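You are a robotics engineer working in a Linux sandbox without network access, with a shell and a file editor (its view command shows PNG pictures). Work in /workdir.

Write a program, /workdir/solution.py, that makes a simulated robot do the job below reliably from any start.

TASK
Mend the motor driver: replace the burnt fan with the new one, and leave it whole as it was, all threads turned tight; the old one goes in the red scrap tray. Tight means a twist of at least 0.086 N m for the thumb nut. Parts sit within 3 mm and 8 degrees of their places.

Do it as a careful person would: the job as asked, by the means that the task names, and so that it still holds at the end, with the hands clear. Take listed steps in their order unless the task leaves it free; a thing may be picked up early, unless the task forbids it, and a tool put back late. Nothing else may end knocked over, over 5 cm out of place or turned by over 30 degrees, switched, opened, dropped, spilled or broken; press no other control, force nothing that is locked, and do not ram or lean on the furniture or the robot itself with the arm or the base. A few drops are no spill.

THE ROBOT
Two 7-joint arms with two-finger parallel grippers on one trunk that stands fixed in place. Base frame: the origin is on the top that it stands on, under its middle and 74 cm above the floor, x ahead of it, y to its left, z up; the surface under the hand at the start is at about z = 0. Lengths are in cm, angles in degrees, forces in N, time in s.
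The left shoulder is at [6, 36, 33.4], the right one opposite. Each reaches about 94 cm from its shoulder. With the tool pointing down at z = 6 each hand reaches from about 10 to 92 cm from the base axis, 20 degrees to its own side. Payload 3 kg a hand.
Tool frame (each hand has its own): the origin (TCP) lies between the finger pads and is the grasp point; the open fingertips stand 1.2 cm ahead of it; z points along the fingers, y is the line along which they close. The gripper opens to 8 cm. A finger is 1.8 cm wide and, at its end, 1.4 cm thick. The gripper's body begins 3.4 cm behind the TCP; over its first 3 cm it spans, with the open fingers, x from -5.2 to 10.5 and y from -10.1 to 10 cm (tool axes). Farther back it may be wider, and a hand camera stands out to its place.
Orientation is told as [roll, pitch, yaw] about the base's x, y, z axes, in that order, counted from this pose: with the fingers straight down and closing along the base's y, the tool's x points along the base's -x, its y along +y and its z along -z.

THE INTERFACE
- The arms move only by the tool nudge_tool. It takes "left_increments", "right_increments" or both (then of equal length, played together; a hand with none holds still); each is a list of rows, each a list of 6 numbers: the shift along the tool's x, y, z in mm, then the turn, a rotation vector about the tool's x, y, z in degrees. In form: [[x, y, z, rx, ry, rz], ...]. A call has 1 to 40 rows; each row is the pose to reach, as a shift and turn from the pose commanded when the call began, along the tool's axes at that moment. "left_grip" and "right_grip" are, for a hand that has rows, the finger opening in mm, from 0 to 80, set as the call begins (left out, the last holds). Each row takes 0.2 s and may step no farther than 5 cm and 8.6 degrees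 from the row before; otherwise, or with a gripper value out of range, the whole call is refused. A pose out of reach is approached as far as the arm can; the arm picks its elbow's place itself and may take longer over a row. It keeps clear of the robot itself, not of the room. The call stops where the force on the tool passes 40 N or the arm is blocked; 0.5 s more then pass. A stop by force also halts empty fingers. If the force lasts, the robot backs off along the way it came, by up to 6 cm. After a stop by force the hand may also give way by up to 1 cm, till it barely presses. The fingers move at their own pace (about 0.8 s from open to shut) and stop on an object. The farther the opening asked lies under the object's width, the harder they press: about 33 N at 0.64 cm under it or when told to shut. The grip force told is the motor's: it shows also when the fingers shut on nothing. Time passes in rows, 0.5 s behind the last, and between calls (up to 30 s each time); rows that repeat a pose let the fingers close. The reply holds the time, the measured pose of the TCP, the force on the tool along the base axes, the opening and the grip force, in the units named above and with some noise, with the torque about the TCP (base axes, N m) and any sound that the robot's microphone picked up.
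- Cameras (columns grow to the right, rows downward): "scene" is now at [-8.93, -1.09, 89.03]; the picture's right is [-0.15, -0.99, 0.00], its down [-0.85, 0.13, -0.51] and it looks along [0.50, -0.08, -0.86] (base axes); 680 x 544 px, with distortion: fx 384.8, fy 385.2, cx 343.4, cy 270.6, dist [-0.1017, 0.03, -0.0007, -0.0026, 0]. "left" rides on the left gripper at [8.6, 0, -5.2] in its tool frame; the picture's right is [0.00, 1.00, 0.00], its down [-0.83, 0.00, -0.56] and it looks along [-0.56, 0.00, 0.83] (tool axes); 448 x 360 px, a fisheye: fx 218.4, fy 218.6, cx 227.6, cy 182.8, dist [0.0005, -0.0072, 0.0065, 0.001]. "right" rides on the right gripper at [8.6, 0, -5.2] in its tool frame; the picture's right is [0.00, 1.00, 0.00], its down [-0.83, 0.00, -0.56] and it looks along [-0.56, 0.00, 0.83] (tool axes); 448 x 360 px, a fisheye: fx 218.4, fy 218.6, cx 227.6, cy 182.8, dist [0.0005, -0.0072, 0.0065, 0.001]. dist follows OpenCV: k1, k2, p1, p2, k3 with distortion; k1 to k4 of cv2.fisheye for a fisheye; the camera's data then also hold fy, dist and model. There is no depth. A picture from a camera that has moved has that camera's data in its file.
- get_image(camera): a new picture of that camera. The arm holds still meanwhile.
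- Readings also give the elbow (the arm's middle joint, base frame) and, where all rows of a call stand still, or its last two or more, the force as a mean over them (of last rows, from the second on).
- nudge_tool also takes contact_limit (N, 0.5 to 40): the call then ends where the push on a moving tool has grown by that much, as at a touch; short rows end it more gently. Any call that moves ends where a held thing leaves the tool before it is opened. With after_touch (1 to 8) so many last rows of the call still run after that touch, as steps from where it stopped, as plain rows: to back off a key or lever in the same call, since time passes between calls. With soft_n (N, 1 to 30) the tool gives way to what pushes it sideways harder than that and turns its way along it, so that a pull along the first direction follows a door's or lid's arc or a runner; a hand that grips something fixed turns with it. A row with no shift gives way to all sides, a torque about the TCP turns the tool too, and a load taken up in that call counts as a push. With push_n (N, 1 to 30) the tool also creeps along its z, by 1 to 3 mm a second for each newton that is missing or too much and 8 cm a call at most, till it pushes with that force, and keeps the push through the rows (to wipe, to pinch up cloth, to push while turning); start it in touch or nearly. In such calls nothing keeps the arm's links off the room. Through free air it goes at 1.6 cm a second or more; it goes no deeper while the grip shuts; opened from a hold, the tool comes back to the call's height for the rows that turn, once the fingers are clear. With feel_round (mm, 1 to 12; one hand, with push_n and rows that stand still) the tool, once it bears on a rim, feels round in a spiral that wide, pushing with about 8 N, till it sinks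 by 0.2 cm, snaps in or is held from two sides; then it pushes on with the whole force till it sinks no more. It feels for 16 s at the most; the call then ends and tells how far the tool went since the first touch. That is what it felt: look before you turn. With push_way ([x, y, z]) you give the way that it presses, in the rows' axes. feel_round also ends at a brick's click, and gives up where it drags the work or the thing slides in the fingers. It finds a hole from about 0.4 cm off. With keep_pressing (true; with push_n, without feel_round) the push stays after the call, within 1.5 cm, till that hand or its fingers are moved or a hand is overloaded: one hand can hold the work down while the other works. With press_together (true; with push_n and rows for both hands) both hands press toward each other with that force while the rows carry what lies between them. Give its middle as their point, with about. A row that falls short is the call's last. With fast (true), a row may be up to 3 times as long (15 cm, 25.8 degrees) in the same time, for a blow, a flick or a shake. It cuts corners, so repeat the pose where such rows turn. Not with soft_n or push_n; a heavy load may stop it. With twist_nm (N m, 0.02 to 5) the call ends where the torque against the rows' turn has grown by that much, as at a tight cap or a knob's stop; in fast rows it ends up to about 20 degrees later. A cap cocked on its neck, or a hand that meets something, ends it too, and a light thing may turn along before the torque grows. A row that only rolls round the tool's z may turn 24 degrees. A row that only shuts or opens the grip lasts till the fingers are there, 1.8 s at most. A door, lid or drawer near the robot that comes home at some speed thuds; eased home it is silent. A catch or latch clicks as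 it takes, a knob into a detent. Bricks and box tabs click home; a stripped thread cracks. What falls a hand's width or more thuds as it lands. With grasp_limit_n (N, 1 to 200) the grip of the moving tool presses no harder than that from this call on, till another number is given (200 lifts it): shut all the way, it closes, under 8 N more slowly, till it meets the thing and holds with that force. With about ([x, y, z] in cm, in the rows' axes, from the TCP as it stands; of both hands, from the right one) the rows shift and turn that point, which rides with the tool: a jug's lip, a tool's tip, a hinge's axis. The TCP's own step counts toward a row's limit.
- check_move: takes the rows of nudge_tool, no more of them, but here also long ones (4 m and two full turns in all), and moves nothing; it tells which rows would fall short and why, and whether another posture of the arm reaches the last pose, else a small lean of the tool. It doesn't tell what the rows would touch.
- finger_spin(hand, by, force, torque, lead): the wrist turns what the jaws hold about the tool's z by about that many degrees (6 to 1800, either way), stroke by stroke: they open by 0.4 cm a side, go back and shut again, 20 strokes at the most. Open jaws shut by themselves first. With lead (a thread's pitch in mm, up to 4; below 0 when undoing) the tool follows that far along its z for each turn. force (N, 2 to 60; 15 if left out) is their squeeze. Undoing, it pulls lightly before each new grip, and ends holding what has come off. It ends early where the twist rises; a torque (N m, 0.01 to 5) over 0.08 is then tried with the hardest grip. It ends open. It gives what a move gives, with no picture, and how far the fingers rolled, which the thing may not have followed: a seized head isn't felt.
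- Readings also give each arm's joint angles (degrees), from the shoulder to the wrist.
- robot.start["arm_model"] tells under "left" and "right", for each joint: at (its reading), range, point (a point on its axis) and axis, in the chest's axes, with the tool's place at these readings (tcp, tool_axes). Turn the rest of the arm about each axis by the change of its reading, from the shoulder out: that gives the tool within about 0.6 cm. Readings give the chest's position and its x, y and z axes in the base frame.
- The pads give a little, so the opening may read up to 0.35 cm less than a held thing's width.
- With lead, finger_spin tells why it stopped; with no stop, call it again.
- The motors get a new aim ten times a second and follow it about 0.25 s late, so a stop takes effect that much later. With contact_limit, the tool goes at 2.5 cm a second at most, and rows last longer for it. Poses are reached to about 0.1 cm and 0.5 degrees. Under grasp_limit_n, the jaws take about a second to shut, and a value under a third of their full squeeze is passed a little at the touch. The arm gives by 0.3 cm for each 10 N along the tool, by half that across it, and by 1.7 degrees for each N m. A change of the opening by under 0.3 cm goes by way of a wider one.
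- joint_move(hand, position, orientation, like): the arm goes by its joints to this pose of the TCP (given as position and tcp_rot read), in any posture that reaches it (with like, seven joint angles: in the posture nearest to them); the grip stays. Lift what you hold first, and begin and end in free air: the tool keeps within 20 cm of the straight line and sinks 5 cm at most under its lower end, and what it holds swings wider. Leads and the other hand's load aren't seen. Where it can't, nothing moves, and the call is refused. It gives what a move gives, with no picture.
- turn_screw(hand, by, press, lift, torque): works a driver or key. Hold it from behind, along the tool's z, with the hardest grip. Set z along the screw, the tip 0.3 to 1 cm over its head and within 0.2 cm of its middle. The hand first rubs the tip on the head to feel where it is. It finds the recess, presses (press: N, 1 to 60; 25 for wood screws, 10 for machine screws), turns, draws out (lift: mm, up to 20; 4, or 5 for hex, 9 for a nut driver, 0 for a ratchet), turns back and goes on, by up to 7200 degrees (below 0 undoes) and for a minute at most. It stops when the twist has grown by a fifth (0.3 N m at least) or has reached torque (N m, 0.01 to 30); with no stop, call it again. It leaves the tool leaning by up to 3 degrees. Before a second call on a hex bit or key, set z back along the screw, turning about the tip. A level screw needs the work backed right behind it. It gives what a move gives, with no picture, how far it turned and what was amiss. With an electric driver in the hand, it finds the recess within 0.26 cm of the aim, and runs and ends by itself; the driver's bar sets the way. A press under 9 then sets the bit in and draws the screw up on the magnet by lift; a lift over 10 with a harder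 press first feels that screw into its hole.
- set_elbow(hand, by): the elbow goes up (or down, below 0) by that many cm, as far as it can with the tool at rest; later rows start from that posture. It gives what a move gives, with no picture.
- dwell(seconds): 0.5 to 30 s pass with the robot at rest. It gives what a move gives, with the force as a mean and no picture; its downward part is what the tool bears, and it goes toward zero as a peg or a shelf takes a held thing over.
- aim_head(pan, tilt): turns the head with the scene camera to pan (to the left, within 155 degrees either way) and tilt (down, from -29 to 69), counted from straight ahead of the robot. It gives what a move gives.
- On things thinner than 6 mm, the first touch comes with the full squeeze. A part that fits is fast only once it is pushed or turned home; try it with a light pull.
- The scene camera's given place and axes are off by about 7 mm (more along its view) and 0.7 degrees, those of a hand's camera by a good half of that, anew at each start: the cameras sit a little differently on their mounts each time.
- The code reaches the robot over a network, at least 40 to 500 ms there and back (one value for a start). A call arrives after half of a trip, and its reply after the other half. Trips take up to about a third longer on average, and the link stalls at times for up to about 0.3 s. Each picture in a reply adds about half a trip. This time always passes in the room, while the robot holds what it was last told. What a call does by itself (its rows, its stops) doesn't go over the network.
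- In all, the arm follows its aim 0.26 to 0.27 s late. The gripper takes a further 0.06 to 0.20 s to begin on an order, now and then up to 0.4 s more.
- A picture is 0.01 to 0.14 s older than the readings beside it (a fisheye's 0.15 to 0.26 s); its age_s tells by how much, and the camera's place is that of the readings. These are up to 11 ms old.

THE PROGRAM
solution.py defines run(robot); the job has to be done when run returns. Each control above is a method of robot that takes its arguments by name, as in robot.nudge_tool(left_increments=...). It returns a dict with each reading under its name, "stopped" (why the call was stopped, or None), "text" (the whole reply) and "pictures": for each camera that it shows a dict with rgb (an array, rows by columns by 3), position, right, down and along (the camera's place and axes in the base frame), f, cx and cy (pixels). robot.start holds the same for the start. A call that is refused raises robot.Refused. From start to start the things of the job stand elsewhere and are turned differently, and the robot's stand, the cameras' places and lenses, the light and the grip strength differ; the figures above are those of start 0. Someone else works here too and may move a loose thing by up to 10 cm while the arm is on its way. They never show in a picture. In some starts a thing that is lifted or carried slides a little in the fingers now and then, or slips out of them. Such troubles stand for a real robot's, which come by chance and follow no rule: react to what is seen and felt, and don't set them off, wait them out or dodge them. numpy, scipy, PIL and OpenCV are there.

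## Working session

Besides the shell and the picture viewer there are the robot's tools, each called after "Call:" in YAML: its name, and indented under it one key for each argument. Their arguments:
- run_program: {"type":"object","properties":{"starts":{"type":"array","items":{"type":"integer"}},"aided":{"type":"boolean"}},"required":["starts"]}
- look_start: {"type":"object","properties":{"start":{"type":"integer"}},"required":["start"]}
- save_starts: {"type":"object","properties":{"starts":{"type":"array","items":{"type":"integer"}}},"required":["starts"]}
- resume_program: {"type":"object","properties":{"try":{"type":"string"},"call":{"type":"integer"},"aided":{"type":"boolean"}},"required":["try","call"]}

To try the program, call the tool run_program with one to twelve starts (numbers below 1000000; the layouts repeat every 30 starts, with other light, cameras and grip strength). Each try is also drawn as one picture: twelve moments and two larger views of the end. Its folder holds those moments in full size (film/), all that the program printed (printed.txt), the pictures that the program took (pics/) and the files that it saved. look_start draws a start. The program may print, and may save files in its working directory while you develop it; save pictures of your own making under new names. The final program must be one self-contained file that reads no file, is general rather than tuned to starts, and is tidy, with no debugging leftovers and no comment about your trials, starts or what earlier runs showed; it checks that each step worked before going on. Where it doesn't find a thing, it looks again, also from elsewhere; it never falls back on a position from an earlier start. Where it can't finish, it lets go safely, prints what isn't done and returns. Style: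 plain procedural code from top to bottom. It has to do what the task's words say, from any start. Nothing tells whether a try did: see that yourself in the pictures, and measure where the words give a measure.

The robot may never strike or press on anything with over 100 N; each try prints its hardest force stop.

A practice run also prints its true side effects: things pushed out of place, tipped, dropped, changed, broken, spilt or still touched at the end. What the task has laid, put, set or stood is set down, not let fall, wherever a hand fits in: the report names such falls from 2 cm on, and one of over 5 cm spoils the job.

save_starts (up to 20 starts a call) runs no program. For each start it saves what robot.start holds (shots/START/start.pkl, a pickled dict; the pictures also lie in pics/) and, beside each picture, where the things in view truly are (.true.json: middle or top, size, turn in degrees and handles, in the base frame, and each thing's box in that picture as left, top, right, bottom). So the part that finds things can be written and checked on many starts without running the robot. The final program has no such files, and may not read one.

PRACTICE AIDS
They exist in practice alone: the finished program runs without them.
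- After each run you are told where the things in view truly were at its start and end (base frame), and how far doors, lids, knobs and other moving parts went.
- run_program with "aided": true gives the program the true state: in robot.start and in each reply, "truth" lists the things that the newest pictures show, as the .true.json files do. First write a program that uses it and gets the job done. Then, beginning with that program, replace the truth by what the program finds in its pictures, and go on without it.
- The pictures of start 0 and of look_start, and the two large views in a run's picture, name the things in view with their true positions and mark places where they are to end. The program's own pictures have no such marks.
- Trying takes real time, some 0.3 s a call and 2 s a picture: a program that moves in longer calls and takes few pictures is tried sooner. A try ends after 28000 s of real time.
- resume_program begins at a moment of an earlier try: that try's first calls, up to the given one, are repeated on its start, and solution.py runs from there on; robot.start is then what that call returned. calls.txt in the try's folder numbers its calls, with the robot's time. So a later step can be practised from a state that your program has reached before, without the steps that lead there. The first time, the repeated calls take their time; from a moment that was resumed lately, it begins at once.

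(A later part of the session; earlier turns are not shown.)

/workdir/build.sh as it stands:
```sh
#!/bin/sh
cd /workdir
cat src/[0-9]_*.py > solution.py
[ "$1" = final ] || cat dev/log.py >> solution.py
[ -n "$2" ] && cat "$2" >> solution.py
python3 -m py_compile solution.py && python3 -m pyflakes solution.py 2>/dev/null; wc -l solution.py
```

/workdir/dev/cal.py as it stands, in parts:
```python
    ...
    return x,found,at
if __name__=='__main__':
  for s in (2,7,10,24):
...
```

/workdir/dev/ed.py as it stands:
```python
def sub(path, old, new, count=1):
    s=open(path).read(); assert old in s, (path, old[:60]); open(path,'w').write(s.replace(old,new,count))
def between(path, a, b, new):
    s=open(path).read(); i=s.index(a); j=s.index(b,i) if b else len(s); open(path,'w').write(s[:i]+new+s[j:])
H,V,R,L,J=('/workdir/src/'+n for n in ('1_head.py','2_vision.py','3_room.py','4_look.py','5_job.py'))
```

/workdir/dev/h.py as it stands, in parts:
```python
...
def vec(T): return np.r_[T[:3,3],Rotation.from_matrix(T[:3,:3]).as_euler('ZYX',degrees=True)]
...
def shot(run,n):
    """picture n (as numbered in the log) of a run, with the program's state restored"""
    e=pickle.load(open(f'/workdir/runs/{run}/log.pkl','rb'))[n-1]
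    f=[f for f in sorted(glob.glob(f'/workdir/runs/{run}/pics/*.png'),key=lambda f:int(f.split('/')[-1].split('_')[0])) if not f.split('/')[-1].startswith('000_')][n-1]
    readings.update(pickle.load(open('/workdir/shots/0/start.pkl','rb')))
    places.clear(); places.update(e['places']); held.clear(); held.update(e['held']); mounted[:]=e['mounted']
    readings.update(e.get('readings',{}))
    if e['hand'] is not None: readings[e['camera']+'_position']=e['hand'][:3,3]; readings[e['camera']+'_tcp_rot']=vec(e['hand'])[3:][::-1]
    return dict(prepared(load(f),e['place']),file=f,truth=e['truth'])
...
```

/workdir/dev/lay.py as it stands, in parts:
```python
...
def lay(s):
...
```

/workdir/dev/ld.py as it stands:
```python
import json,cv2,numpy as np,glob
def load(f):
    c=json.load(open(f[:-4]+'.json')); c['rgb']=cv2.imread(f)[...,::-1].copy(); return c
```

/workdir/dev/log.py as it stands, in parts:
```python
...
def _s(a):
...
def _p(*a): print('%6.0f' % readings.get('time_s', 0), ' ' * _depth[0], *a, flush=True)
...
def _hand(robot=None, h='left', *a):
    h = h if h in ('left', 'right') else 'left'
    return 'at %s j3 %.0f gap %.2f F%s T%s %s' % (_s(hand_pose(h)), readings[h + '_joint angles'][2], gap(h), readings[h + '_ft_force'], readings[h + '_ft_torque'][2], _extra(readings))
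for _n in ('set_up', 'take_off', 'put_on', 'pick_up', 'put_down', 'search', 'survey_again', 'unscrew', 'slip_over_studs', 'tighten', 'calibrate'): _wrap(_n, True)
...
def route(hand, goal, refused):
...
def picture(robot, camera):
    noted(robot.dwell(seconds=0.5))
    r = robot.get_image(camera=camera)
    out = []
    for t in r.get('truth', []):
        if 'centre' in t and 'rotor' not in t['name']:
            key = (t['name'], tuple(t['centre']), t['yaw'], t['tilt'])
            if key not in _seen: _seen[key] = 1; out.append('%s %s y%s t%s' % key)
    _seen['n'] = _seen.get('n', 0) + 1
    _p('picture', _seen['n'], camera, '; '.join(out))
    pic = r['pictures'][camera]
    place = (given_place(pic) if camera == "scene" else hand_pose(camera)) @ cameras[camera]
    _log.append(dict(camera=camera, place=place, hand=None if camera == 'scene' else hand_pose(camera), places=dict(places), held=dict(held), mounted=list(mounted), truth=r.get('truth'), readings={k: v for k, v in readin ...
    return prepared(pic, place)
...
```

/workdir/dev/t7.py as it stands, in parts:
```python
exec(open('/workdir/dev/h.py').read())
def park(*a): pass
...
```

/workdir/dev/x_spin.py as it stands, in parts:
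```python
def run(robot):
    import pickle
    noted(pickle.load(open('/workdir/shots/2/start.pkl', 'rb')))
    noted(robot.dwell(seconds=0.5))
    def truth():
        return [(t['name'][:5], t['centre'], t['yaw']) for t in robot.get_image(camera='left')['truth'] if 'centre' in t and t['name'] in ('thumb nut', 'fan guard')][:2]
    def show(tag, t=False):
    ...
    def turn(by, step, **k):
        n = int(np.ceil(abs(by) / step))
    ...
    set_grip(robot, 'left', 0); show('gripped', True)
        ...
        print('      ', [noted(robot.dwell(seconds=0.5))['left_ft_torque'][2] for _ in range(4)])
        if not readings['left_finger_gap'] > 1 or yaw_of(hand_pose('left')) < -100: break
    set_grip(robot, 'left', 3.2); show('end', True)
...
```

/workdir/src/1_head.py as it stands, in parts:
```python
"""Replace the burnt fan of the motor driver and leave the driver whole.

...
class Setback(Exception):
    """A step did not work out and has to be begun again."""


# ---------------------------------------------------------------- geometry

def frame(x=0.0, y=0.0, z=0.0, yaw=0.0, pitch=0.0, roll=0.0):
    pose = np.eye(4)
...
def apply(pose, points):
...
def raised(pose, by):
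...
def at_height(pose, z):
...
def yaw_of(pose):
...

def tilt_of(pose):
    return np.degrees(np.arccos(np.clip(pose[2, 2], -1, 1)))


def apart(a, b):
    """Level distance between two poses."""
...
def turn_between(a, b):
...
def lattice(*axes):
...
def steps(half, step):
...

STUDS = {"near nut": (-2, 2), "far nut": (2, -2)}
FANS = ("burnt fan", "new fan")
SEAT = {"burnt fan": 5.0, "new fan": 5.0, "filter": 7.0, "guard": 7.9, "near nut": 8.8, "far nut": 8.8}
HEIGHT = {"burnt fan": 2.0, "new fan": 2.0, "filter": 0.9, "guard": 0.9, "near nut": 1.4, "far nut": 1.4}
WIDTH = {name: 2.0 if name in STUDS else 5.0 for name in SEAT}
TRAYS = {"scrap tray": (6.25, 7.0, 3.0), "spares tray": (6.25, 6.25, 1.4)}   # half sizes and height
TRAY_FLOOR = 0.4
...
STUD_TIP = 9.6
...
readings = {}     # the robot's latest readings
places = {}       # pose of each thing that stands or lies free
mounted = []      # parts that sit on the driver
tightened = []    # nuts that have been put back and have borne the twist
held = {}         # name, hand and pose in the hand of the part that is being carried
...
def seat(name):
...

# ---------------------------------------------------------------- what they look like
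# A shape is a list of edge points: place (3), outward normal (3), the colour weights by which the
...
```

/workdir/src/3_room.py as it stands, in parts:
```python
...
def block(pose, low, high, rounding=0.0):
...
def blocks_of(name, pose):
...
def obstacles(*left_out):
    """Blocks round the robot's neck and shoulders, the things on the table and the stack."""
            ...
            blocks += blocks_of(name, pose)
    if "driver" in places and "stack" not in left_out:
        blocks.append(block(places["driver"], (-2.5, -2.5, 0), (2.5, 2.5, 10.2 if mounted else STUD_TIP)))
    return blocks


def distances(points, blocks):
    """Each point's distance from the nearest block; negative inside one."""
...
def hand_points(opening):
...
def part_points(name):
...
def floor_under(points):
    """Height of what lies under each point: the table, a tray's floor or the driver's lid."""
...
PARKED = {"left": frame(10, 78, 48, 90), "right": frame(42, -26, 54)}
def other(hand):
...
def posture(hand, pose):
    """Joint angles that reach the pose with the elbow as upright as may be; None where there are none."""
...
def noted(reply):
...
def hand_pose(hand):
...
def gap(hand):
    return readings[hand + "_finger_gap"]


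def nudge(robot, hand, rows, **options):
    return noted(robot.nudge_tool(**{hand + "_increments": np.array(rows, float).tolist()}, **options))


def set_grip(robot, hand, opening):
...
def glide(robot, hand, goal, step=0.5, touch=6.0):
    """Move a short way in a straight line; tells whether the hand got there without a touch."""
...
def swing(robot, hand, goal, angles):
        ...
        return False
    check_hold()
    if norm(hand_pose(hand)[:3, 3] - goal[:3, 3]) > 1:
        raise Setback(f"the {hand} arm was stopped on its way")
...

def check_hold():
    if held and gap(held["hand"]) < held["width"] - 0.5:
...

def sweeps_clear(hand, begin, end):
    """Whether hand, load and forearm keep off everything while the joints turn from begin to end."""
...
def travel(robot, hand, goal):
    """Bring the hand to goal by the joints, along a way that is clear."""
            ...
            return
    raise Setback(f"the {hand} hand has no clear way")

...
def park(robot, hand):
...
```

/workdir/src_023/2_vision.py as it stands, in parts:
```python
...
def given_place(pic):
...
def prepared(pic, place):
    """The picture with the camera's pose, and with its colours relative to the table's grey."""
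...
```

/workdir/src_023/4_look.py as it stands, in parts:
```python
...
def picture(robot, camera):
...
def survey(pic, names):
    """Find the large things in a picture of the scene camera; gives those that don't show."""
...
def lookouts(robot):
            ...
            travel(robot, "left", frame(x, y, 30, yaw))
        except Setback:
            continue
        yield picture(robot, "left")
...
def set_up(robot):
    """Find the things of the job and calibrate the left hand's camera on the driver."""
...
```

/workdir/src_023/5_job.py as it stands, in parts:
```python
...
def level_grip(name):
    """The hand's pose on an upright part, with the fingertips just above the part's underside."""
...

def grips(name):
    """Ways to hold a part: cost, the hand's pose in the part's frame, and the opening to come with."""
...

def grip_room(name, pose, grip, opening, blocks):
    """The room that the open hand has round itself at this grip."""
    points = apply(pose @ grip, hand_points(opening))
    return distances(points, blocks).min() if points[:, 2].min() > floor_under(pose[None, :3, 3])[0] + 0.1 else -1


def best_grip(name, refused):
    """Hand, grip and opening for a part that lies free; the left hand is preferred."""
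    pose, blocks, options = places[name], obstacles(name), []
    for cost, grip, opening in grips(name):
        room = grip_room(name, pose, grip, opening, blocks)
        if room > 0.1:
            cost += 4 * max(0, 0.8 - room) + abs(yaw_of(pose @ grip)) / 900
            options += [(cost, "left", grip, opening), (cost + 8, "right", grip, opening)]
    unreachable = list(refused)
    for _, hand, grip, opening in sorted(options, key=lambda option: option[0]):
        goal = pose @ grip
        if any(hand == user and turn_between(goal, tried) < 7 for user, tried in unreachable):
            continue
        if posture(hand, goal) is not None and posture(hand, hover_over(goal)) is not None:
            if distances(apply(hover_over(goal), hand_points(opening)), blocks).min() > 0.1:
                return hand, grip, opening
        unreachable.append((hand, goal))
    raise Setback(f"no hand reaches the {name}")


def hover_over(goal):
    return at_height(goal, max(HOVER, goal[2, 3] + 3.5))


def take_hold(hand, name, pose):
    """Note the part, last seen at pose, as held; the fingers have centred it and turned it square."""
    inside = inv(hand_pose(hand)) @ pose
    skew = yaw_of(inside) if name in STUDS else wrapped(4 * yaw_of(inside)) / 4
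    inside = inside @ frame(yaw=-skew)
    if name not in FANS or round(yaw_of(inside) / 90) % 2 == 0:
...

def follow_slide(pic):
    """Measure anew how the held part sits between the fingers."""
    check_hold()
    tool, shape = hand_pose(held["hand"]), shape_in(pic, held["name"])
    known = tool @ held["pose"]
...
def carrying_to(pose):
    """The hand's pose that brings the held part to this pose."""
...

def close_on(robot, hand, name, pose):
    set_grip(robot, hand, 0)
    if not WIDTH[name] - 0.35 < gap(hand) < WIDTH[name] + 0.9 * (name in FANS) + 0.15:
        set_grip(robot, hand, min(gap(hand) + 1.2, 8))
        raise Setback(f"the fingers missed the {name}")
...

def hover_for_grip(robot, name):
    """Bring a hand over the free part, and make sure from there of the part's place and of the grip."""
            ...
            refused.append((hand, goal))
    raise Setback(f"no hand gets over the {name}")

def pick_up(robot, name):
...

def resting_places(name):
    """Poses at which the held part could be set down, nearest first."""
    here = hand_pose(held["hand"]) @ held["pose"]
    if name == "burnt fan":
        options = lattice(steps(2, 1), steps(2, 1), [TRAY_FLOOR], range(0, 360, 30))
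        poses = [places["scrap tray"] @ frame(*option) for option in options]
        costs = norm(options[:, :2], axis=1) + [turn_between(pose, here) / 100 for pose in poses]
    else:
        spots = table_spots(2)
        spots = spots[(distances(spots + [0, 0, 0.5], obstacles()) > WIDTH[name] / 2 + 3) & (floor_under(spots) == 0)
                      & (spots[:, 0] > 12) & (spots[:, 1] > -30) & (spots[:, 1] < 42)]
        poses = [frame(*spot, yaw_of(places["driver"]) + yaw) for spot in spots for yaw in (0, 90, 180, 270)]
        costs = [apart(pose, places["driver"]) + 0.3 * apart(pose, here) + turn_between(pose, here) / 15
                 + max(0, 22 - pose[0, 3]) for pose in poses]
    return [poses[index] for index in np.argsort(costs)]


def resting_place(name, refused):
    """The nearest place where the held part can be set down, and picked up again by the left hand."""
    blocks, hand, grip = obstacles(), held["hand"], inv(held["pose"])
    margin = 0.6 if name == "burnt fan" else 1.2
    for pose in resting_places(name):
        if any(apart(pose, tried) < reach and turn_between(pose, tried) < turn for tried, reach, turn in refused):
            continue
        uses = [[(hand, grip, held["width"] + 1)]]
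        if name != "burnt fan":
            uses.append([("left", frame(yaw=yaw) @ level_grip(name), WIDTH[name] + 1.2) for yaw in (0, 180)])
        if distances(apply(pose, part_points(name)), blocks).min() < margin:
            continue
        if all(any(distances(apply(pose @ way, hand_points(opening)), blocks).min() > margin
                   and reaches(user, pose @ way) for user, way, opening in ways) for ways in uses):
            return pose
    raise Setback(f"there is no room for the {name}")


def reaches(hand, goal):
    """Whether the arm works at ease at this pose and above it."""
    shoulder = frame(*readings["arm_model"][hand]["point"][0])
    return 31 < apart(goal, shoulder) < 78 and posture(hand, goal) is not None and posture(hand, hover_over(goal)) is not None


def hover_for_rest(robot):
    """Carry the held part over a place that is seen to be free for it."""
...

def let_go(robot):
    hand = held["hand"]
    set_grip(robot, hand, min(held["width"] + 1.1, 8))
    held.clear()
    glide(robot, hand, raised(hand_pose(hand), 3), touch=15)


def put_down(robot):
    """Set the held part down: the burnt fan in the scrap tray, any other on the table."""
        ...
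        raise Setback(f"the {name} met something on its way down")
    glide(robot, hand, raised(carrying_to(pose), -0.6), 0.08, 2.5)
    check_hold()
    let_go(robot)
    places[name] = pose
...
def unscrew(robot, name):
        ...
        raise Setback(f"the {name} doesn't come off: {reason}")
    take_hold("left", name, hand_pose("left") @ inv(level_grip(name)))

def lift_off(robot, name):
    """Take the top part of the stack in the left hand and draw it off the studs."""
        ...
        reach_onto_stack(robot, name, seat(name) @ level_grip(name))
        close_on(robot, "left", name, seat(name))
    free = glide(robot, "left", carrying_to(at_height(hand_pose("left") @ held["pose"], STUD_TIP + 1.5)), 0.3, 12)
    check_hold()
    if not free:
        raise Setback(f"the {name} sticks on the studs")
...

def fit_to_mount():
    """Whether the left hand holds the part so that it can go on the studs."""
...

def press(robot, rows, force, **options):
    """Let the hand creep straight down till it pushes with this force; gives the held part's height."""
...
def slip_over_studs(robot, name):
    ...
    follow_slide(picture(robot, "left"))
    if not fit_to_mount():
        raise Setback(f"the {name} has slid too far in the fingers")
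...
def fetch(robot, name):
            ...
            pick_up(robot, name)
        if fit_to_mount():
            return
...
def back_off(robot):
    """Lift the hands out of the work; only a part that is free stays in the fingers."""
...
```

```bash
cd /workdir && cat > /tmp/e.py <<'E'
exec(open('/workdir/dev/ed.py').read())
sub(H,'''    """A step did not work out and has to be begun again."""
''','''    """A step did not work out and has to be begun again."""


class NoWay(Setback):
    """An arm has no clear way to a pose."""
''')
sub(H,'''def tilt_of(pose):''','''def pitch_of(pose):
    return np.degrees(np.arctan2(-pose[2, 0], pose[2, 2]))


def tilt_of(pose):''')
# room
sub(R,'''    if "driver" in places and "stack" not in left_out:
        blocks.append(block(places["driver"], (-2.5, -2.5, 0), (2.5, 2.5, 10.2 if mounted else STUD_TIP)))
''','''    if "driver" in places and "stack" not in left_out:
        blocks.append(block(places["driver"], (-2.5, -2.5, 0), (2.5, 2.5, max(stack_top(), STUD_TIP))))
''')
sub(H,'''# ---------------------------------------------------------------- what they look like''','''def stack_top():
    return max((SEAT[name] + HEIGHT[name] for name in mounted), default=SEAT["new fan"])


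# ---------------------------------------------------------------- what they look like''')
sub(R,'''    return noted(robot.nudge_tool(**{hand + "_increments": np.array(rows, float).tolist()}, **options))
''','''    reply = noted(robot.nudge_tool(**{hand + "_increments": np.array(rows, float).tolist()}, **options))
    check_hold(robot)
    return reply
''')
sub(R,'''    check_hold()
    if norm(''','''    check_hold(robot)
    if norm(''')
between(R,'def check_hold():','def sweeps_clear','''def check_hold(robot):
    """Notice a part that has left the fingers, and note where that was."""
    if held and gap(held["hand"]) < WIDTH[held["name"]] - 0.6:
        name, hand = held["name"], held["hand"]
        leads[name] = hand_pose(hand) @ held["pose"]
        held.clear()
        set_grip(robot, hand, WIDTH[name] + 0.6)
        raise Setback(f"the {name} has slipped out of the fingers")


''')
sub(R,'raise Setback(f"the {hand} hand has no clear way")','raise NoWay(f"the {hand} hand has no clear way")')
sub(H,'''mounted = [] ''','''leads = {}        # for each part that has gone missing, where it was last
mounted = [] ''')
# look
sub(L,'''    noted(robot.dwell(seconds=0.5))
''','''    noted(robot.dwell(seconds=0.5))
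    check_hold(robot)
''')
sub(L,'except Setback:','except NoWay:',5)
sub(J,'''        except Setback:
            refused''','''        except NoWay:
            refused''',5)
# job
between(J,'def grips(name):','def grip_room','''def grips(name, pose):
    """Ways to take a part from above: cost, the hand's pose in the part's frame, and the opening to come with."""
    core = HEIGHT[name] - (1.0 if name in FANS else 0.45)
    depths = level_grip(name)[2, 3] - core + np.array([0, 0.3, 0.5, 0.8])
    for yaw, lean in itertools.product(range(0, 360, 15 if name in STUDS else 90), range(-165, 181, 15)):
        if tilt_of(pose @ frame(yaw=yaw, pitch=lean)) > 38:
            continue
        beside_plug = name in FANS and yaw % 180 != 0
        for shift, depth in itertools.product((-2, 2) if beside_plug else (0,), depths[depths < HEIGHT[name] - core + 0.9]):
            grip = frame(z=core, yaw=yaw) @ frame(x=shift, pitch=lean) @ frame(z=depth)
            if distances(apply(grip, hand_points(WIDTH[name] + 0.6)), blocks_of(name, frame())).min() > 0.15:
                cost = abs(lean) / 15 + 2 * beside_plug + 1.5 * (depth - depths[0]) + 0.3 * (name not in STUDS and yaw != 0)
                yield cost, grip, WIDTH[name] + 1.2
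                yield cost + 0.5, grip, WIDTH[name] + 0.6


def fit_to_mount(name, hand, grip):
    """Whether a part that is held with this grip can go on the studs."""
    return hand == "left" and tilt_of(grip) < 6 and (name in STUDS or reaches(hand, seat(name) @ grip))


''')
between(J,'def grip_room(','def hover_over','''def grip_room(name, pose, grip, opening, blocks):
    """The room that the open hand has round itself at this grip."""
    points = apply(pose @ grip, hand_points(opening))
    return distances(points, blocks).min() if (points[:, 2] - floor_under(points)).min() > 0.1 else -1


def best_grip(name, refused):
    """Hand, grip and opening for a part that lies free; a grip with which it can go on the studs is preferred."""
    pose, blocks, options = places[name], obstacles(name), []
    mountable = [yaw for yaw in (0, 90, 180, 270) if fit_to_mount(name, "left", frame(yaw=yaw) @ level_grip(name))]
    for cost, grip, opening in grips(name, pose):
        room = grip_room(name, pose, grip, opening, blocks)
        if room > 0.1:
            cost += 4 * max(0, 0.8 - room) + abs(yaw_of(pose @ grip)) / 900
            direct = tilt_of(grip) < 6 and (name in STUDS or round(yaw_of(grip)) % 360 in mountable)
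            options += [(cost + 6 * (not direct), "left", grip, opening), (cost + 9, "right", grip, opening)]
    unreachable = list(refused)
    for _, hand, grip, opening in sorted(options, key=lambda option: option[0]):
        goal = pose @ grip
        if any(hand == user and turn_between(goal, tried) < 7 and apart(goal, tried) < 2 for user, tried in unreachable):
            continue
        if reaches(hand, goal) and distances(apply(hover_over(goal), hand_points(opening)), blocks).min() > 0.1:
            return hand, grip, opening
        unreachable.append((hand, goal))
    raise Setback(f"no hand reaches the {name}")


def reaches(hand, goal):
    """Whether the arm reaches this pose, and the one above it, with its elbow in the same place."""
    low = posture(hand, goal)
    high = None if low is None else posture(hand, hover_over(goal))
    return high is not None and abs(high[2] - low[2]) < 30


''')
between(J,'def take_hold(','def follow_slide','''def take_hold(hand, name, pose, grip):
    """Note the part, last seen at pose, as held; the fingers have centred it and turned it square."""
    off = inv(hand_pose(hand)) @ pose @ grip
    inside = frame(off[0, 3], 0, off[2, 3], pitch=pitch_of(off)) @ inv(grip)
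    held.update(name=name, hand=hand, pose=inside @ frame(yaw=yaw_of(grip) * (name in STUDS)))
    places.pop(name, None)


''')
sub(J,'''    check_hold()
    tool, shape''','''    tool, shape''')
between(J,'def close_on(','def hover_for_grip','''def close_on(robot, hand, name, pose, grip):
    set_grip(robot, hand, 0)
    if not -0.35 < gap(hand) - WIDTH[name] < 0.15:
        set_grip(robot, hand, min(gap(hand) + 1.2, 8))
        raise Setback(f"the fingers missed the {name}")
    take_hold(hand, name, pose, grip)


''')
sub(J,'''    close_on(robot, hand, name, pose)
    glide(robot, hand, raised(hand_pose(hand), 3), touch=15)
    check_hold()
''','''    close_on(robot, hand, name, pose, grip)
    glide(robot, hand, raised(hand_pose(hand), 3), touch=15)
''')
between(J,'def resting_places(','def hover_for_rest','''def resting_places(name):
    """Poses at which the held part could be set down, nearest first."""
    here = hand_pose(held["hand"]) @ held["pose"]
    if name == "burnt fan":
        options = lattice(steps(2, 1), steps(2, 1), [TRAY_FLOOR], range(0, 360, 30))
        poses = [places["scrap tray"] @ frame(*option) for option in options]
        costs = norm(options[:, :2], axis=1) + [turn_between(pose, here) / 100 for pose in poses]
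    else:
        spots = lattice(np.arange(8, 60, 2), np.arange(-36, 46, 2), [0])
        spots = spots[(distances(spots + [0, 0, 0.5], obstacles()) > WIDTH[name] / 2 + 2) & (floor_under(spots) == 0)]
        options = [(spot, yaw) for spot in spots for yaw in range(0, 360, 45)]
        poses = [frame(*spot, yaw_of(places["driver"]) + yaw) for spot, yaw in options]
        costs = [apart(pose, places["driver"]) + 0.3 * apart(pose, here) + turn_between(pose, here) / 15
                 + max(0, 22 - pose[0, 3]) + yaw % 90 / 10 for pose, (_, yaw) in zip(poses, options)]
    return [poses[index] for index in np.argsort(costs)]


def resting_place(name, refused):
    """The nearest place where the held part can be set down, and picked up again by the left hand."""
    blocks, poses = obstacles(), resting_places(name)
    uses = [[(held["hand"], inv(held["pose"]))]]
    if name != "burnt fan":
        uses.append([("left", frame(yaw=yaw) @ level_grip(name)) for yaw in (0, 180)])
    for margin, pose in itertools.product((0.6,) if name == "burnt fan" else (1.5, 0.6), poses):
        if any(apart(pose, tried) < reach and turn_between(pose, tried) < turn for tried, reach, turn in refused):
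            continue
        if distances(apply(pose, part_points(name)), blocks).min() < margin:
            continue
        if all(any(is_easy(hand, pose @ grip) and grip_room(name, pose, grip, WIDTH[name] + 1.2, blocks) > margin
                   and reaches(hand, pose @ grip) for hand, grip in ways) for ways in uses):
            return pose
    raise Setback(f"there is no room for the {name}")


def is_easy(hand, goal):
    """Whether the arm is neither folded up nor stretched out at this pose."""
    return 31 < apart(goal @ frame(z=10), frame(*readings["arm_model"][hand]["point"][0])) < 78


''')
between(J,'def let_go(','def put_down','''def let_go(robot):
    name, hand = held["name"], held["hand"]
    held.clear()
    set_grip(robot, hand, WIDTH[name] + 1)
    glide(robot, hand, raised(hand_pose(hand), 3), touch=15)


''')
sub(J,'''0.08, 2.5)
    check_hold()
''','''0.08, 2.5)
''')
sub(J,'hand_pose("left") @ inv(level_grip(name)))','hand_pose("left") @ inv(level_grip(name)), level_grip(name))')
sub(J,'close_on(robot, "left", name, seat(name))','close_on(robot, "left", name, seat(name), level_grip(name))')
sub(J,'''0.3, 12)
    check_hold()
''','''0.3, 12)
''')
between(J,'def fit_to_mount():','def press(','')
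sub(J,'''**options)
    check_hold()
''','''**options)
''')
sub(J,'if not fit_to_mount():','if not fit_to_mount(name, "left", inv(held["pose"])):')
sub(J,'if fit_to_mount():','if fit_to_mount(name, held["hand"], inv(held["pose"])):')
sub('/workdir/dev/log.py','''    noted(robot.dwell(seconds=0.5))
''','''    noted(robot.dwell(seconds=0.5)); check_hold(robot)
''')
E
python3 /tmp/e.py; grep -n "check_hold()\|\"width\"" src/*.py; ./build.sh dev
cat > dev/t8.py <<'E'
"""planning only: rest the four parts, then get the (moved) new fan"""
exec(open('/workdir/dev/h.py').read())
from multiprocessing import Pool
def state(s):
    T=lay(s); readings.clear(); readings.update(pickle.load(open(f'/workdir/shots/{s}/start.pkl','rb'))); places.clear(); held.clear()
    first=prepared(readings['pictures']['scene'],given_place(readings['pictures']['scene']))
    survey(first,["driver", "leaflet", "scrap tray", "spares tray"])
    err=frame(*(np.r_[T['stack'],0]-places['driver'][:3,3]))
    for k in places: places[k]=err@places[k]
    places['driver']=frame(*T['stack'])
    places['new fan']=frame(*T['hub'][:2],T['hub'][2]-1,T['plug']+180)
    return T
def put(hand,pose):
    readings[hand+'_position']=pose[:3,3]; readings[hand+'_tcp_rot']=vec(pose)[3:][::-1]; a=posture(hand,pose); assert a is not None,(hand,vec(pose)); readings[hand+'_joint angles']=a
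def go(hand,pose):
    w=route(hand,pose,[])
    if w is None: raise NoWay('no way %s %s'%(hand,vec(pose).round()))
    put(hand,pose)
def rest(name):
    refused=[]
    for _ in range(10):
        p=resting_place(name,refused)
        try: go(held['hand'],hover_over(carrying_to(p))); break
        except NoWay: refused.append((p,2.5,20))
    else: raise Setback('no rest reached')
    go(held['hand'],raised(carrying_to(p),3.2 if name=='burnt fan' else 2))
    hand=held['hand']; held.clear(); places[name]=p; put(hand,hover_over(hand_pose(hand))); return p
def pick(name):
    refused=[]
    for _ in range(12):
        hand,grip,op=best_grip(name,refused); put(other(hand),PARKED[other(hand)]); readings[hand+'_finger_gap']=op
        try: go(hand,hover_over(places[name]@grip)); go(hand,raised(places[name]@grip,HEIGHT[name]+.8)); break
        except NoWay: refused.append((hand,places[name]@grip))
    else: raise Setback('no hand gets over')
    j3=readings[hand+'_joint angles'][2]
    put(hand,places[name]@grip); take_hold(hand,name,places[name],grip); readings[hand+'_finger_gap']=WIDTH[name]; put(hand,raised(hand_pose(hand),3))
    return '%s y%.0f l%.0f%s'%(hand[0],yaw_of(grip),tilt_of(grip),' j3=%.0f'%j3 if abs(j3)>1 else '')
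def one(s):
    t=time.process_time(); T=state(s); out='%d '%s; rng=np.random.default_rng(s)
    mounted[:]=["burnt fan","filter","guard",*STUDS]; put('right',PARKED['right'])
    try:
        for name in ("near nut","far nut","guard","filter","burnt fan"):
            mounted.remove(name); put('left',at_height(seat(name),12.5)); take_hold('left',name,hand_pose('left')@inv(level_grip(name)),level_grip(name)); readings['left_finger_gap']=WIDTH[name]
            p=rest(name); out+=str(vec(p)[[0,1,3]].round().astype(int).tolist()).replace(' ','')
    except Setback as e: return out+' FAIL '+str(e)
    saved=dict(places); start=hand_pose('left'); out+=' cpu %.0f'%(time.process_time()-t)
    for k in range(int(sys.argv[3])):
        places.clear(); places.update(saved); held.clear(); put('left',start); put('right',PARKED['right'])
        while k:
            a=rng.uniform(0,6.28); d=rng.uniform(5,10); p=frame(*(saved['new fan'][:2,3]+d*np.array([np.cos(a),np.sin(a)])),0,rng.uniform(0,360))
            pts=apply(p,part_points('new fan'))
            if distances(pts,obstacles('new fan')).min()>1 and floor_under(pts).max()==0: places['new fan']=p; break
        at=vec(places['new fan'])[[0,1,3]].round().astype(int).tolist(); how=[]
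        try:
            for _ in range(3):
                how.append(pick('new fan'))
                if fit_to_mount('new fan',held['hand'],inv(held['pose'])): break
                rest('new fan')
            else: raise Setback('loops')
            go('left',raised(carrying_to(at_height(seat('new fan'),9.85)),1.6))
            out+=' | '+'>'.join(how)
        except Setback as e: out+=' | FAIL %s %s %s'%(at,how,e)
    return out
if __name__=='__main__':
    with Pool(8) as P:
        for r in P.imap(one,range(int(sys.argv[1]),int(sys.argv[2]))): print(r,flush=True)
E
nproc; export OMP_NUM_THREADS=1 OPENBLAS_NUM_THREADS=1; time python3 dev/t8.py 0 30 1
```

```text
1395 solution.py
2
0 [26,-16,90][16,-12,0][18,-18,90][10,-10,0][26,-29,6] cpu 12 | l y180 l15>l y180 l0
1 [42,-8,0][32,-10,90][20,-8,0][18,2,0][28,-24,-11] cpu 13 | r y-0 l0 j3=25>l y-0 l0
2 [32,-20,90][20,-18,0][18,-8,0][22,-26,0][33,-31,-7] cpu 13 | l y-0 l0
3 [36,-2,0][40,-2,0][36,20,0][16,-4,0][25,-13,-3] cpu 10 | l y-90 l0
4 [32,-8,0][22,-10,90][14,-10,90][36,-30,0][24,-20,-14] cpu 12 | l y-90 l0
5 [20,-2,0][34,-10,0][18,6,0][28,-6,90][27,-19,-7] cpu 13 | l y-0 l0
6 [36,-12,0][36,-18,0][14,-8,0][38,-26,0][24,-22,-9] cpu 11 | r y-0 l0>l y180 l0
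7 [24,-10,0][28,-6,90][16,-4,0][36,-12,45][28,-22,-7] cpu 11 | r y-0 l0>l y-0 l0
8 [36,22,0][16,-4,0][42,30,0][12,-10,0][24,-14,14] cpu 11 | r y180 l0>l y180 l0
9 [42,-2,0][30,-10,0][20,-2,0][36,-6,90][36,-22,12] cpu 13 | l y-0 l0
10 [34,-20,0][14,-8,0][28,14,-90][12,-16,0][25,-22,9] cpu 10 | l y-0 l30>l y-0 l0
11 [36,-12,0][36,-18,0][14,-8,0][42,-22,0][23,-22,-2] cpu 9 | r y-0 l0>l y180 l0
12 [32,-2,0][22,-6,90][28,-10,0][16,-10,0][22,-23,1] cpu 10 | l y180 l15>l y180 l0
13 [42,-2,0][20,-2,0][42,20,0][18,6,0][29,-12,-6] cpu 10 | l y-0 l0
14 [20,-2,0][32,-6,90][42,20,0][40,-10,0][28,-19,-11] cpu 12 | l y90 l15>l y-0 l0
15 [42,-8,0][32,-10,90][20,-8,0][18,2,0][29,-20,-12] cpu 10 | l y-0 l0
16 [36,-2,0][40,-2,0][32,-10,0][22,-6,90][22,-18,15] cpu 9 | l y180 l0
17 [30,-10,90][20,-8,0][18,2,0][18,-16,0][31,-22,7] cpu 9 | l y-0 l15>l y-0 l0
18 [30,-20,0][28,-16,90][16,-12,0][30,14,-90][21,-29,-21] cpu 10 | l y90 l0
19 [20,-2,0][32,-6,90][18,6,0][20,-10,0][30,-20,-12] cpu 10 | l y-90 l0
20 [32,-20,0][14,-8,0][34,-28,0][36,24,0][22,-21,4] cpu 9 | l y-90 l30>l y-0 l0
21 [36,-12,0][22,-16,90][16,-12,0][36,16,0][31,-25,2] cpu 10 | l y-0 l30>l y-0 l0
22 [36,-2,0][40,-2,0][28,-6,90][36,22,0][31,-22,-9] cpu 9 | l y-0 l0
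23 [18,2,0][20,-8,0][42,18,0][32,18,-90][31,-19,3] cpu 10 | l y-0 l30>l y180 l0
24 [36,-2,0][40,-2,0][36,20,0][28,-6,90][30,-22,3] cpu 11 | r y-0 l0>l y-0 l0
25 [42,-14,0][20,-12,0][18,-4,0][40,-22,0][29,-25,-12] cpu 11 | l y180 l0
26 [32,-10,90][20,-8,0][18,2,0][40,-18,0][28,-24,-6] cpu 11 | l y-0 l15>l y-0 l0
27 [42,-18,0][32,-20,90][20,-18,0][18,-8,0][36,-35,2] cpu 11 | l y90 l0
28 [36,-2,0][28,-10,0][34,-10,0][22,-6,90][25,-23,-4] cpu 10 | r y-0 l0>l y-0 l0
29 [20,-2,0][32,-6,90][42,20,0][18,6,0][31,-19,3] cpu 12 | r y-0 l0>l y-0 l0
real	3m54.158s
user	7m8.953s
sys	0m29.800s
```

```bash
cd /workdir && sed -i 's|cost = abs(lean) / 15 + 2 \* beside_plug|cost = abs(lean) / 7.5 + 2 * beside_plug|' src/5_job.py && cat > dev/x_drop.py <<'E'

TRUE = {"new fan": "new fan", "burnt fan": "burnt fan", "guard": "fan guard", "filter": "dust filter", "near nut": "thumb nut", "far nut": "thumb nut"}
def drop_pose(name, rng):
    d = places['driver']; w = WIDTH[name] / 2; u = rng.uniform(); yaw = rng.choice([0, 0, -90, 180]) + rng.uniform(-30, 30)
    if u < 0.3 and name != 'new fan':
        a = rng.uniform(0, 6.28); v = np.array([np.cos(a), np.sin(a)]); v /= np.abs(v).max()
        return 'stack', d @ frame(*(v * (2.5 + rng.uniform(-0.4, 0.8) * w)), 11.5, yaw)
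    if u < 0.6:
        e = rng.uniform(-0.3, 0.8) * w; k = rng.integers(4)
        xy = [(4.14 + e, rng.uniform(-4, 9)), (-5.8 - e, rng.uniform(-4, 9)), (rng.uniform(-5, 4), -4.9 - e), (rng.uniform(-5, 4), 9.95 + e)][k]
        return 'lid', d @ frame(*xy, 11.8, yaw)
    if u < 0.7:
        return 'tray', places['scrap tray'] @ frame(yaw=90 * rng.integers(4)) @ frame(6.5 + rng.uniform(-0.5, 0.5) * w, rng.uniform(-4, 4), 11.5, yaw)
    while True:
        p = np.array([rng.uniform(14, 44), rng.uniform(-20, 30), 0.5])
        if distances(p[None], obstacles())[0] > 3.5: return 'leaned', frame(*p[:2], rng.uniform(9, 13), rng.uniform(-180, 180), rng.uniform(35, 70))

def _run(robot):
    noted(robot.start); mounted[:] = ["burnt fan", "filter", "guard", *STUDS]
    set_up(robot)
    rng = np.random.default_rng(int(abs(places['new fan'][0, 3]) * 1000) if 'new fan' in places else 1)
    for name in ("near nut", "far nut", "guard", "filter", "burnt fan", "new fan"):
        try:
            if name == 'new fan': pick_up(robot, name)
            else: lift_off(robot, name)
            hand = held['hand']
            for _ in range(30):
                kind, pose = drop_pose(name, rng)
                try: travel(robot, hand, carrying_to(pose)); break
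                except NoWay: continue
            held.clear(); set_grip(robot, hand, 8); noted(robot.dwell(seconds=2))
            _p('DROP', name, kind, _s(pose))
        except Setback as e:
            _p('SETBACK', e); back_off(robot)
            if name in mounted: continue
            pose = leads.get(name, places['driver'])
        try:
            if hand != 'left': park(robot, hand)
            def where():
                ts = [t for t in _log[-1]['truth'] if t['name'] == TRUE[name] and not any(n in STUDS and n != name and norm(np.array(t['centre'][:2]) - q[:2, 3]) < 0.6 for n, q in list(places.items()) + [(m, seat(m)) for m in mounted])]
                return ts[0] if ts else None
            park(robot, 'left'); picture(robot, 'scene'); t = where(); _log[-1].update(part=name, true=t, lead=pose)
            at = t['centre'][:2] if t else pose[:2, 3]; n = 0
            for yaw in (0, -90, 180, 60, -135):
                try: travel(robot, 'left', frame(*at, 14, yaw) @ frame(1.5, 0.5))
                except NoWay: continue
                picture(robot, 'left'); t = where() or t; _log[-1].update(part=name, true=t, lead=pose); n += 1
                if n == 3: break
            _p('LANDED', name, t and (t['centre'], t['yaw'], t['tilt'], t['foot_top_z']))
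            if t and t['centre'][2] < 5.5: places[name] = frame(*t['centre'][:2], max(0, t['centre'][2] - HEIGHT[name] / 2), t['yaw'])
        except Setback as e:
            _p('SETBACK', e); back_off(robot)
    park(robot, 'left')
E
./build.sh dev dev/x_drop.py; export OMP_NUM_THREADS=1 OPENBLAS_NUM_THREADS=1; (python3 dev/t8.py 0 30 7 > /tmp/plan1.txt 2>&1 &)
```

```text
1448 solution.py
```

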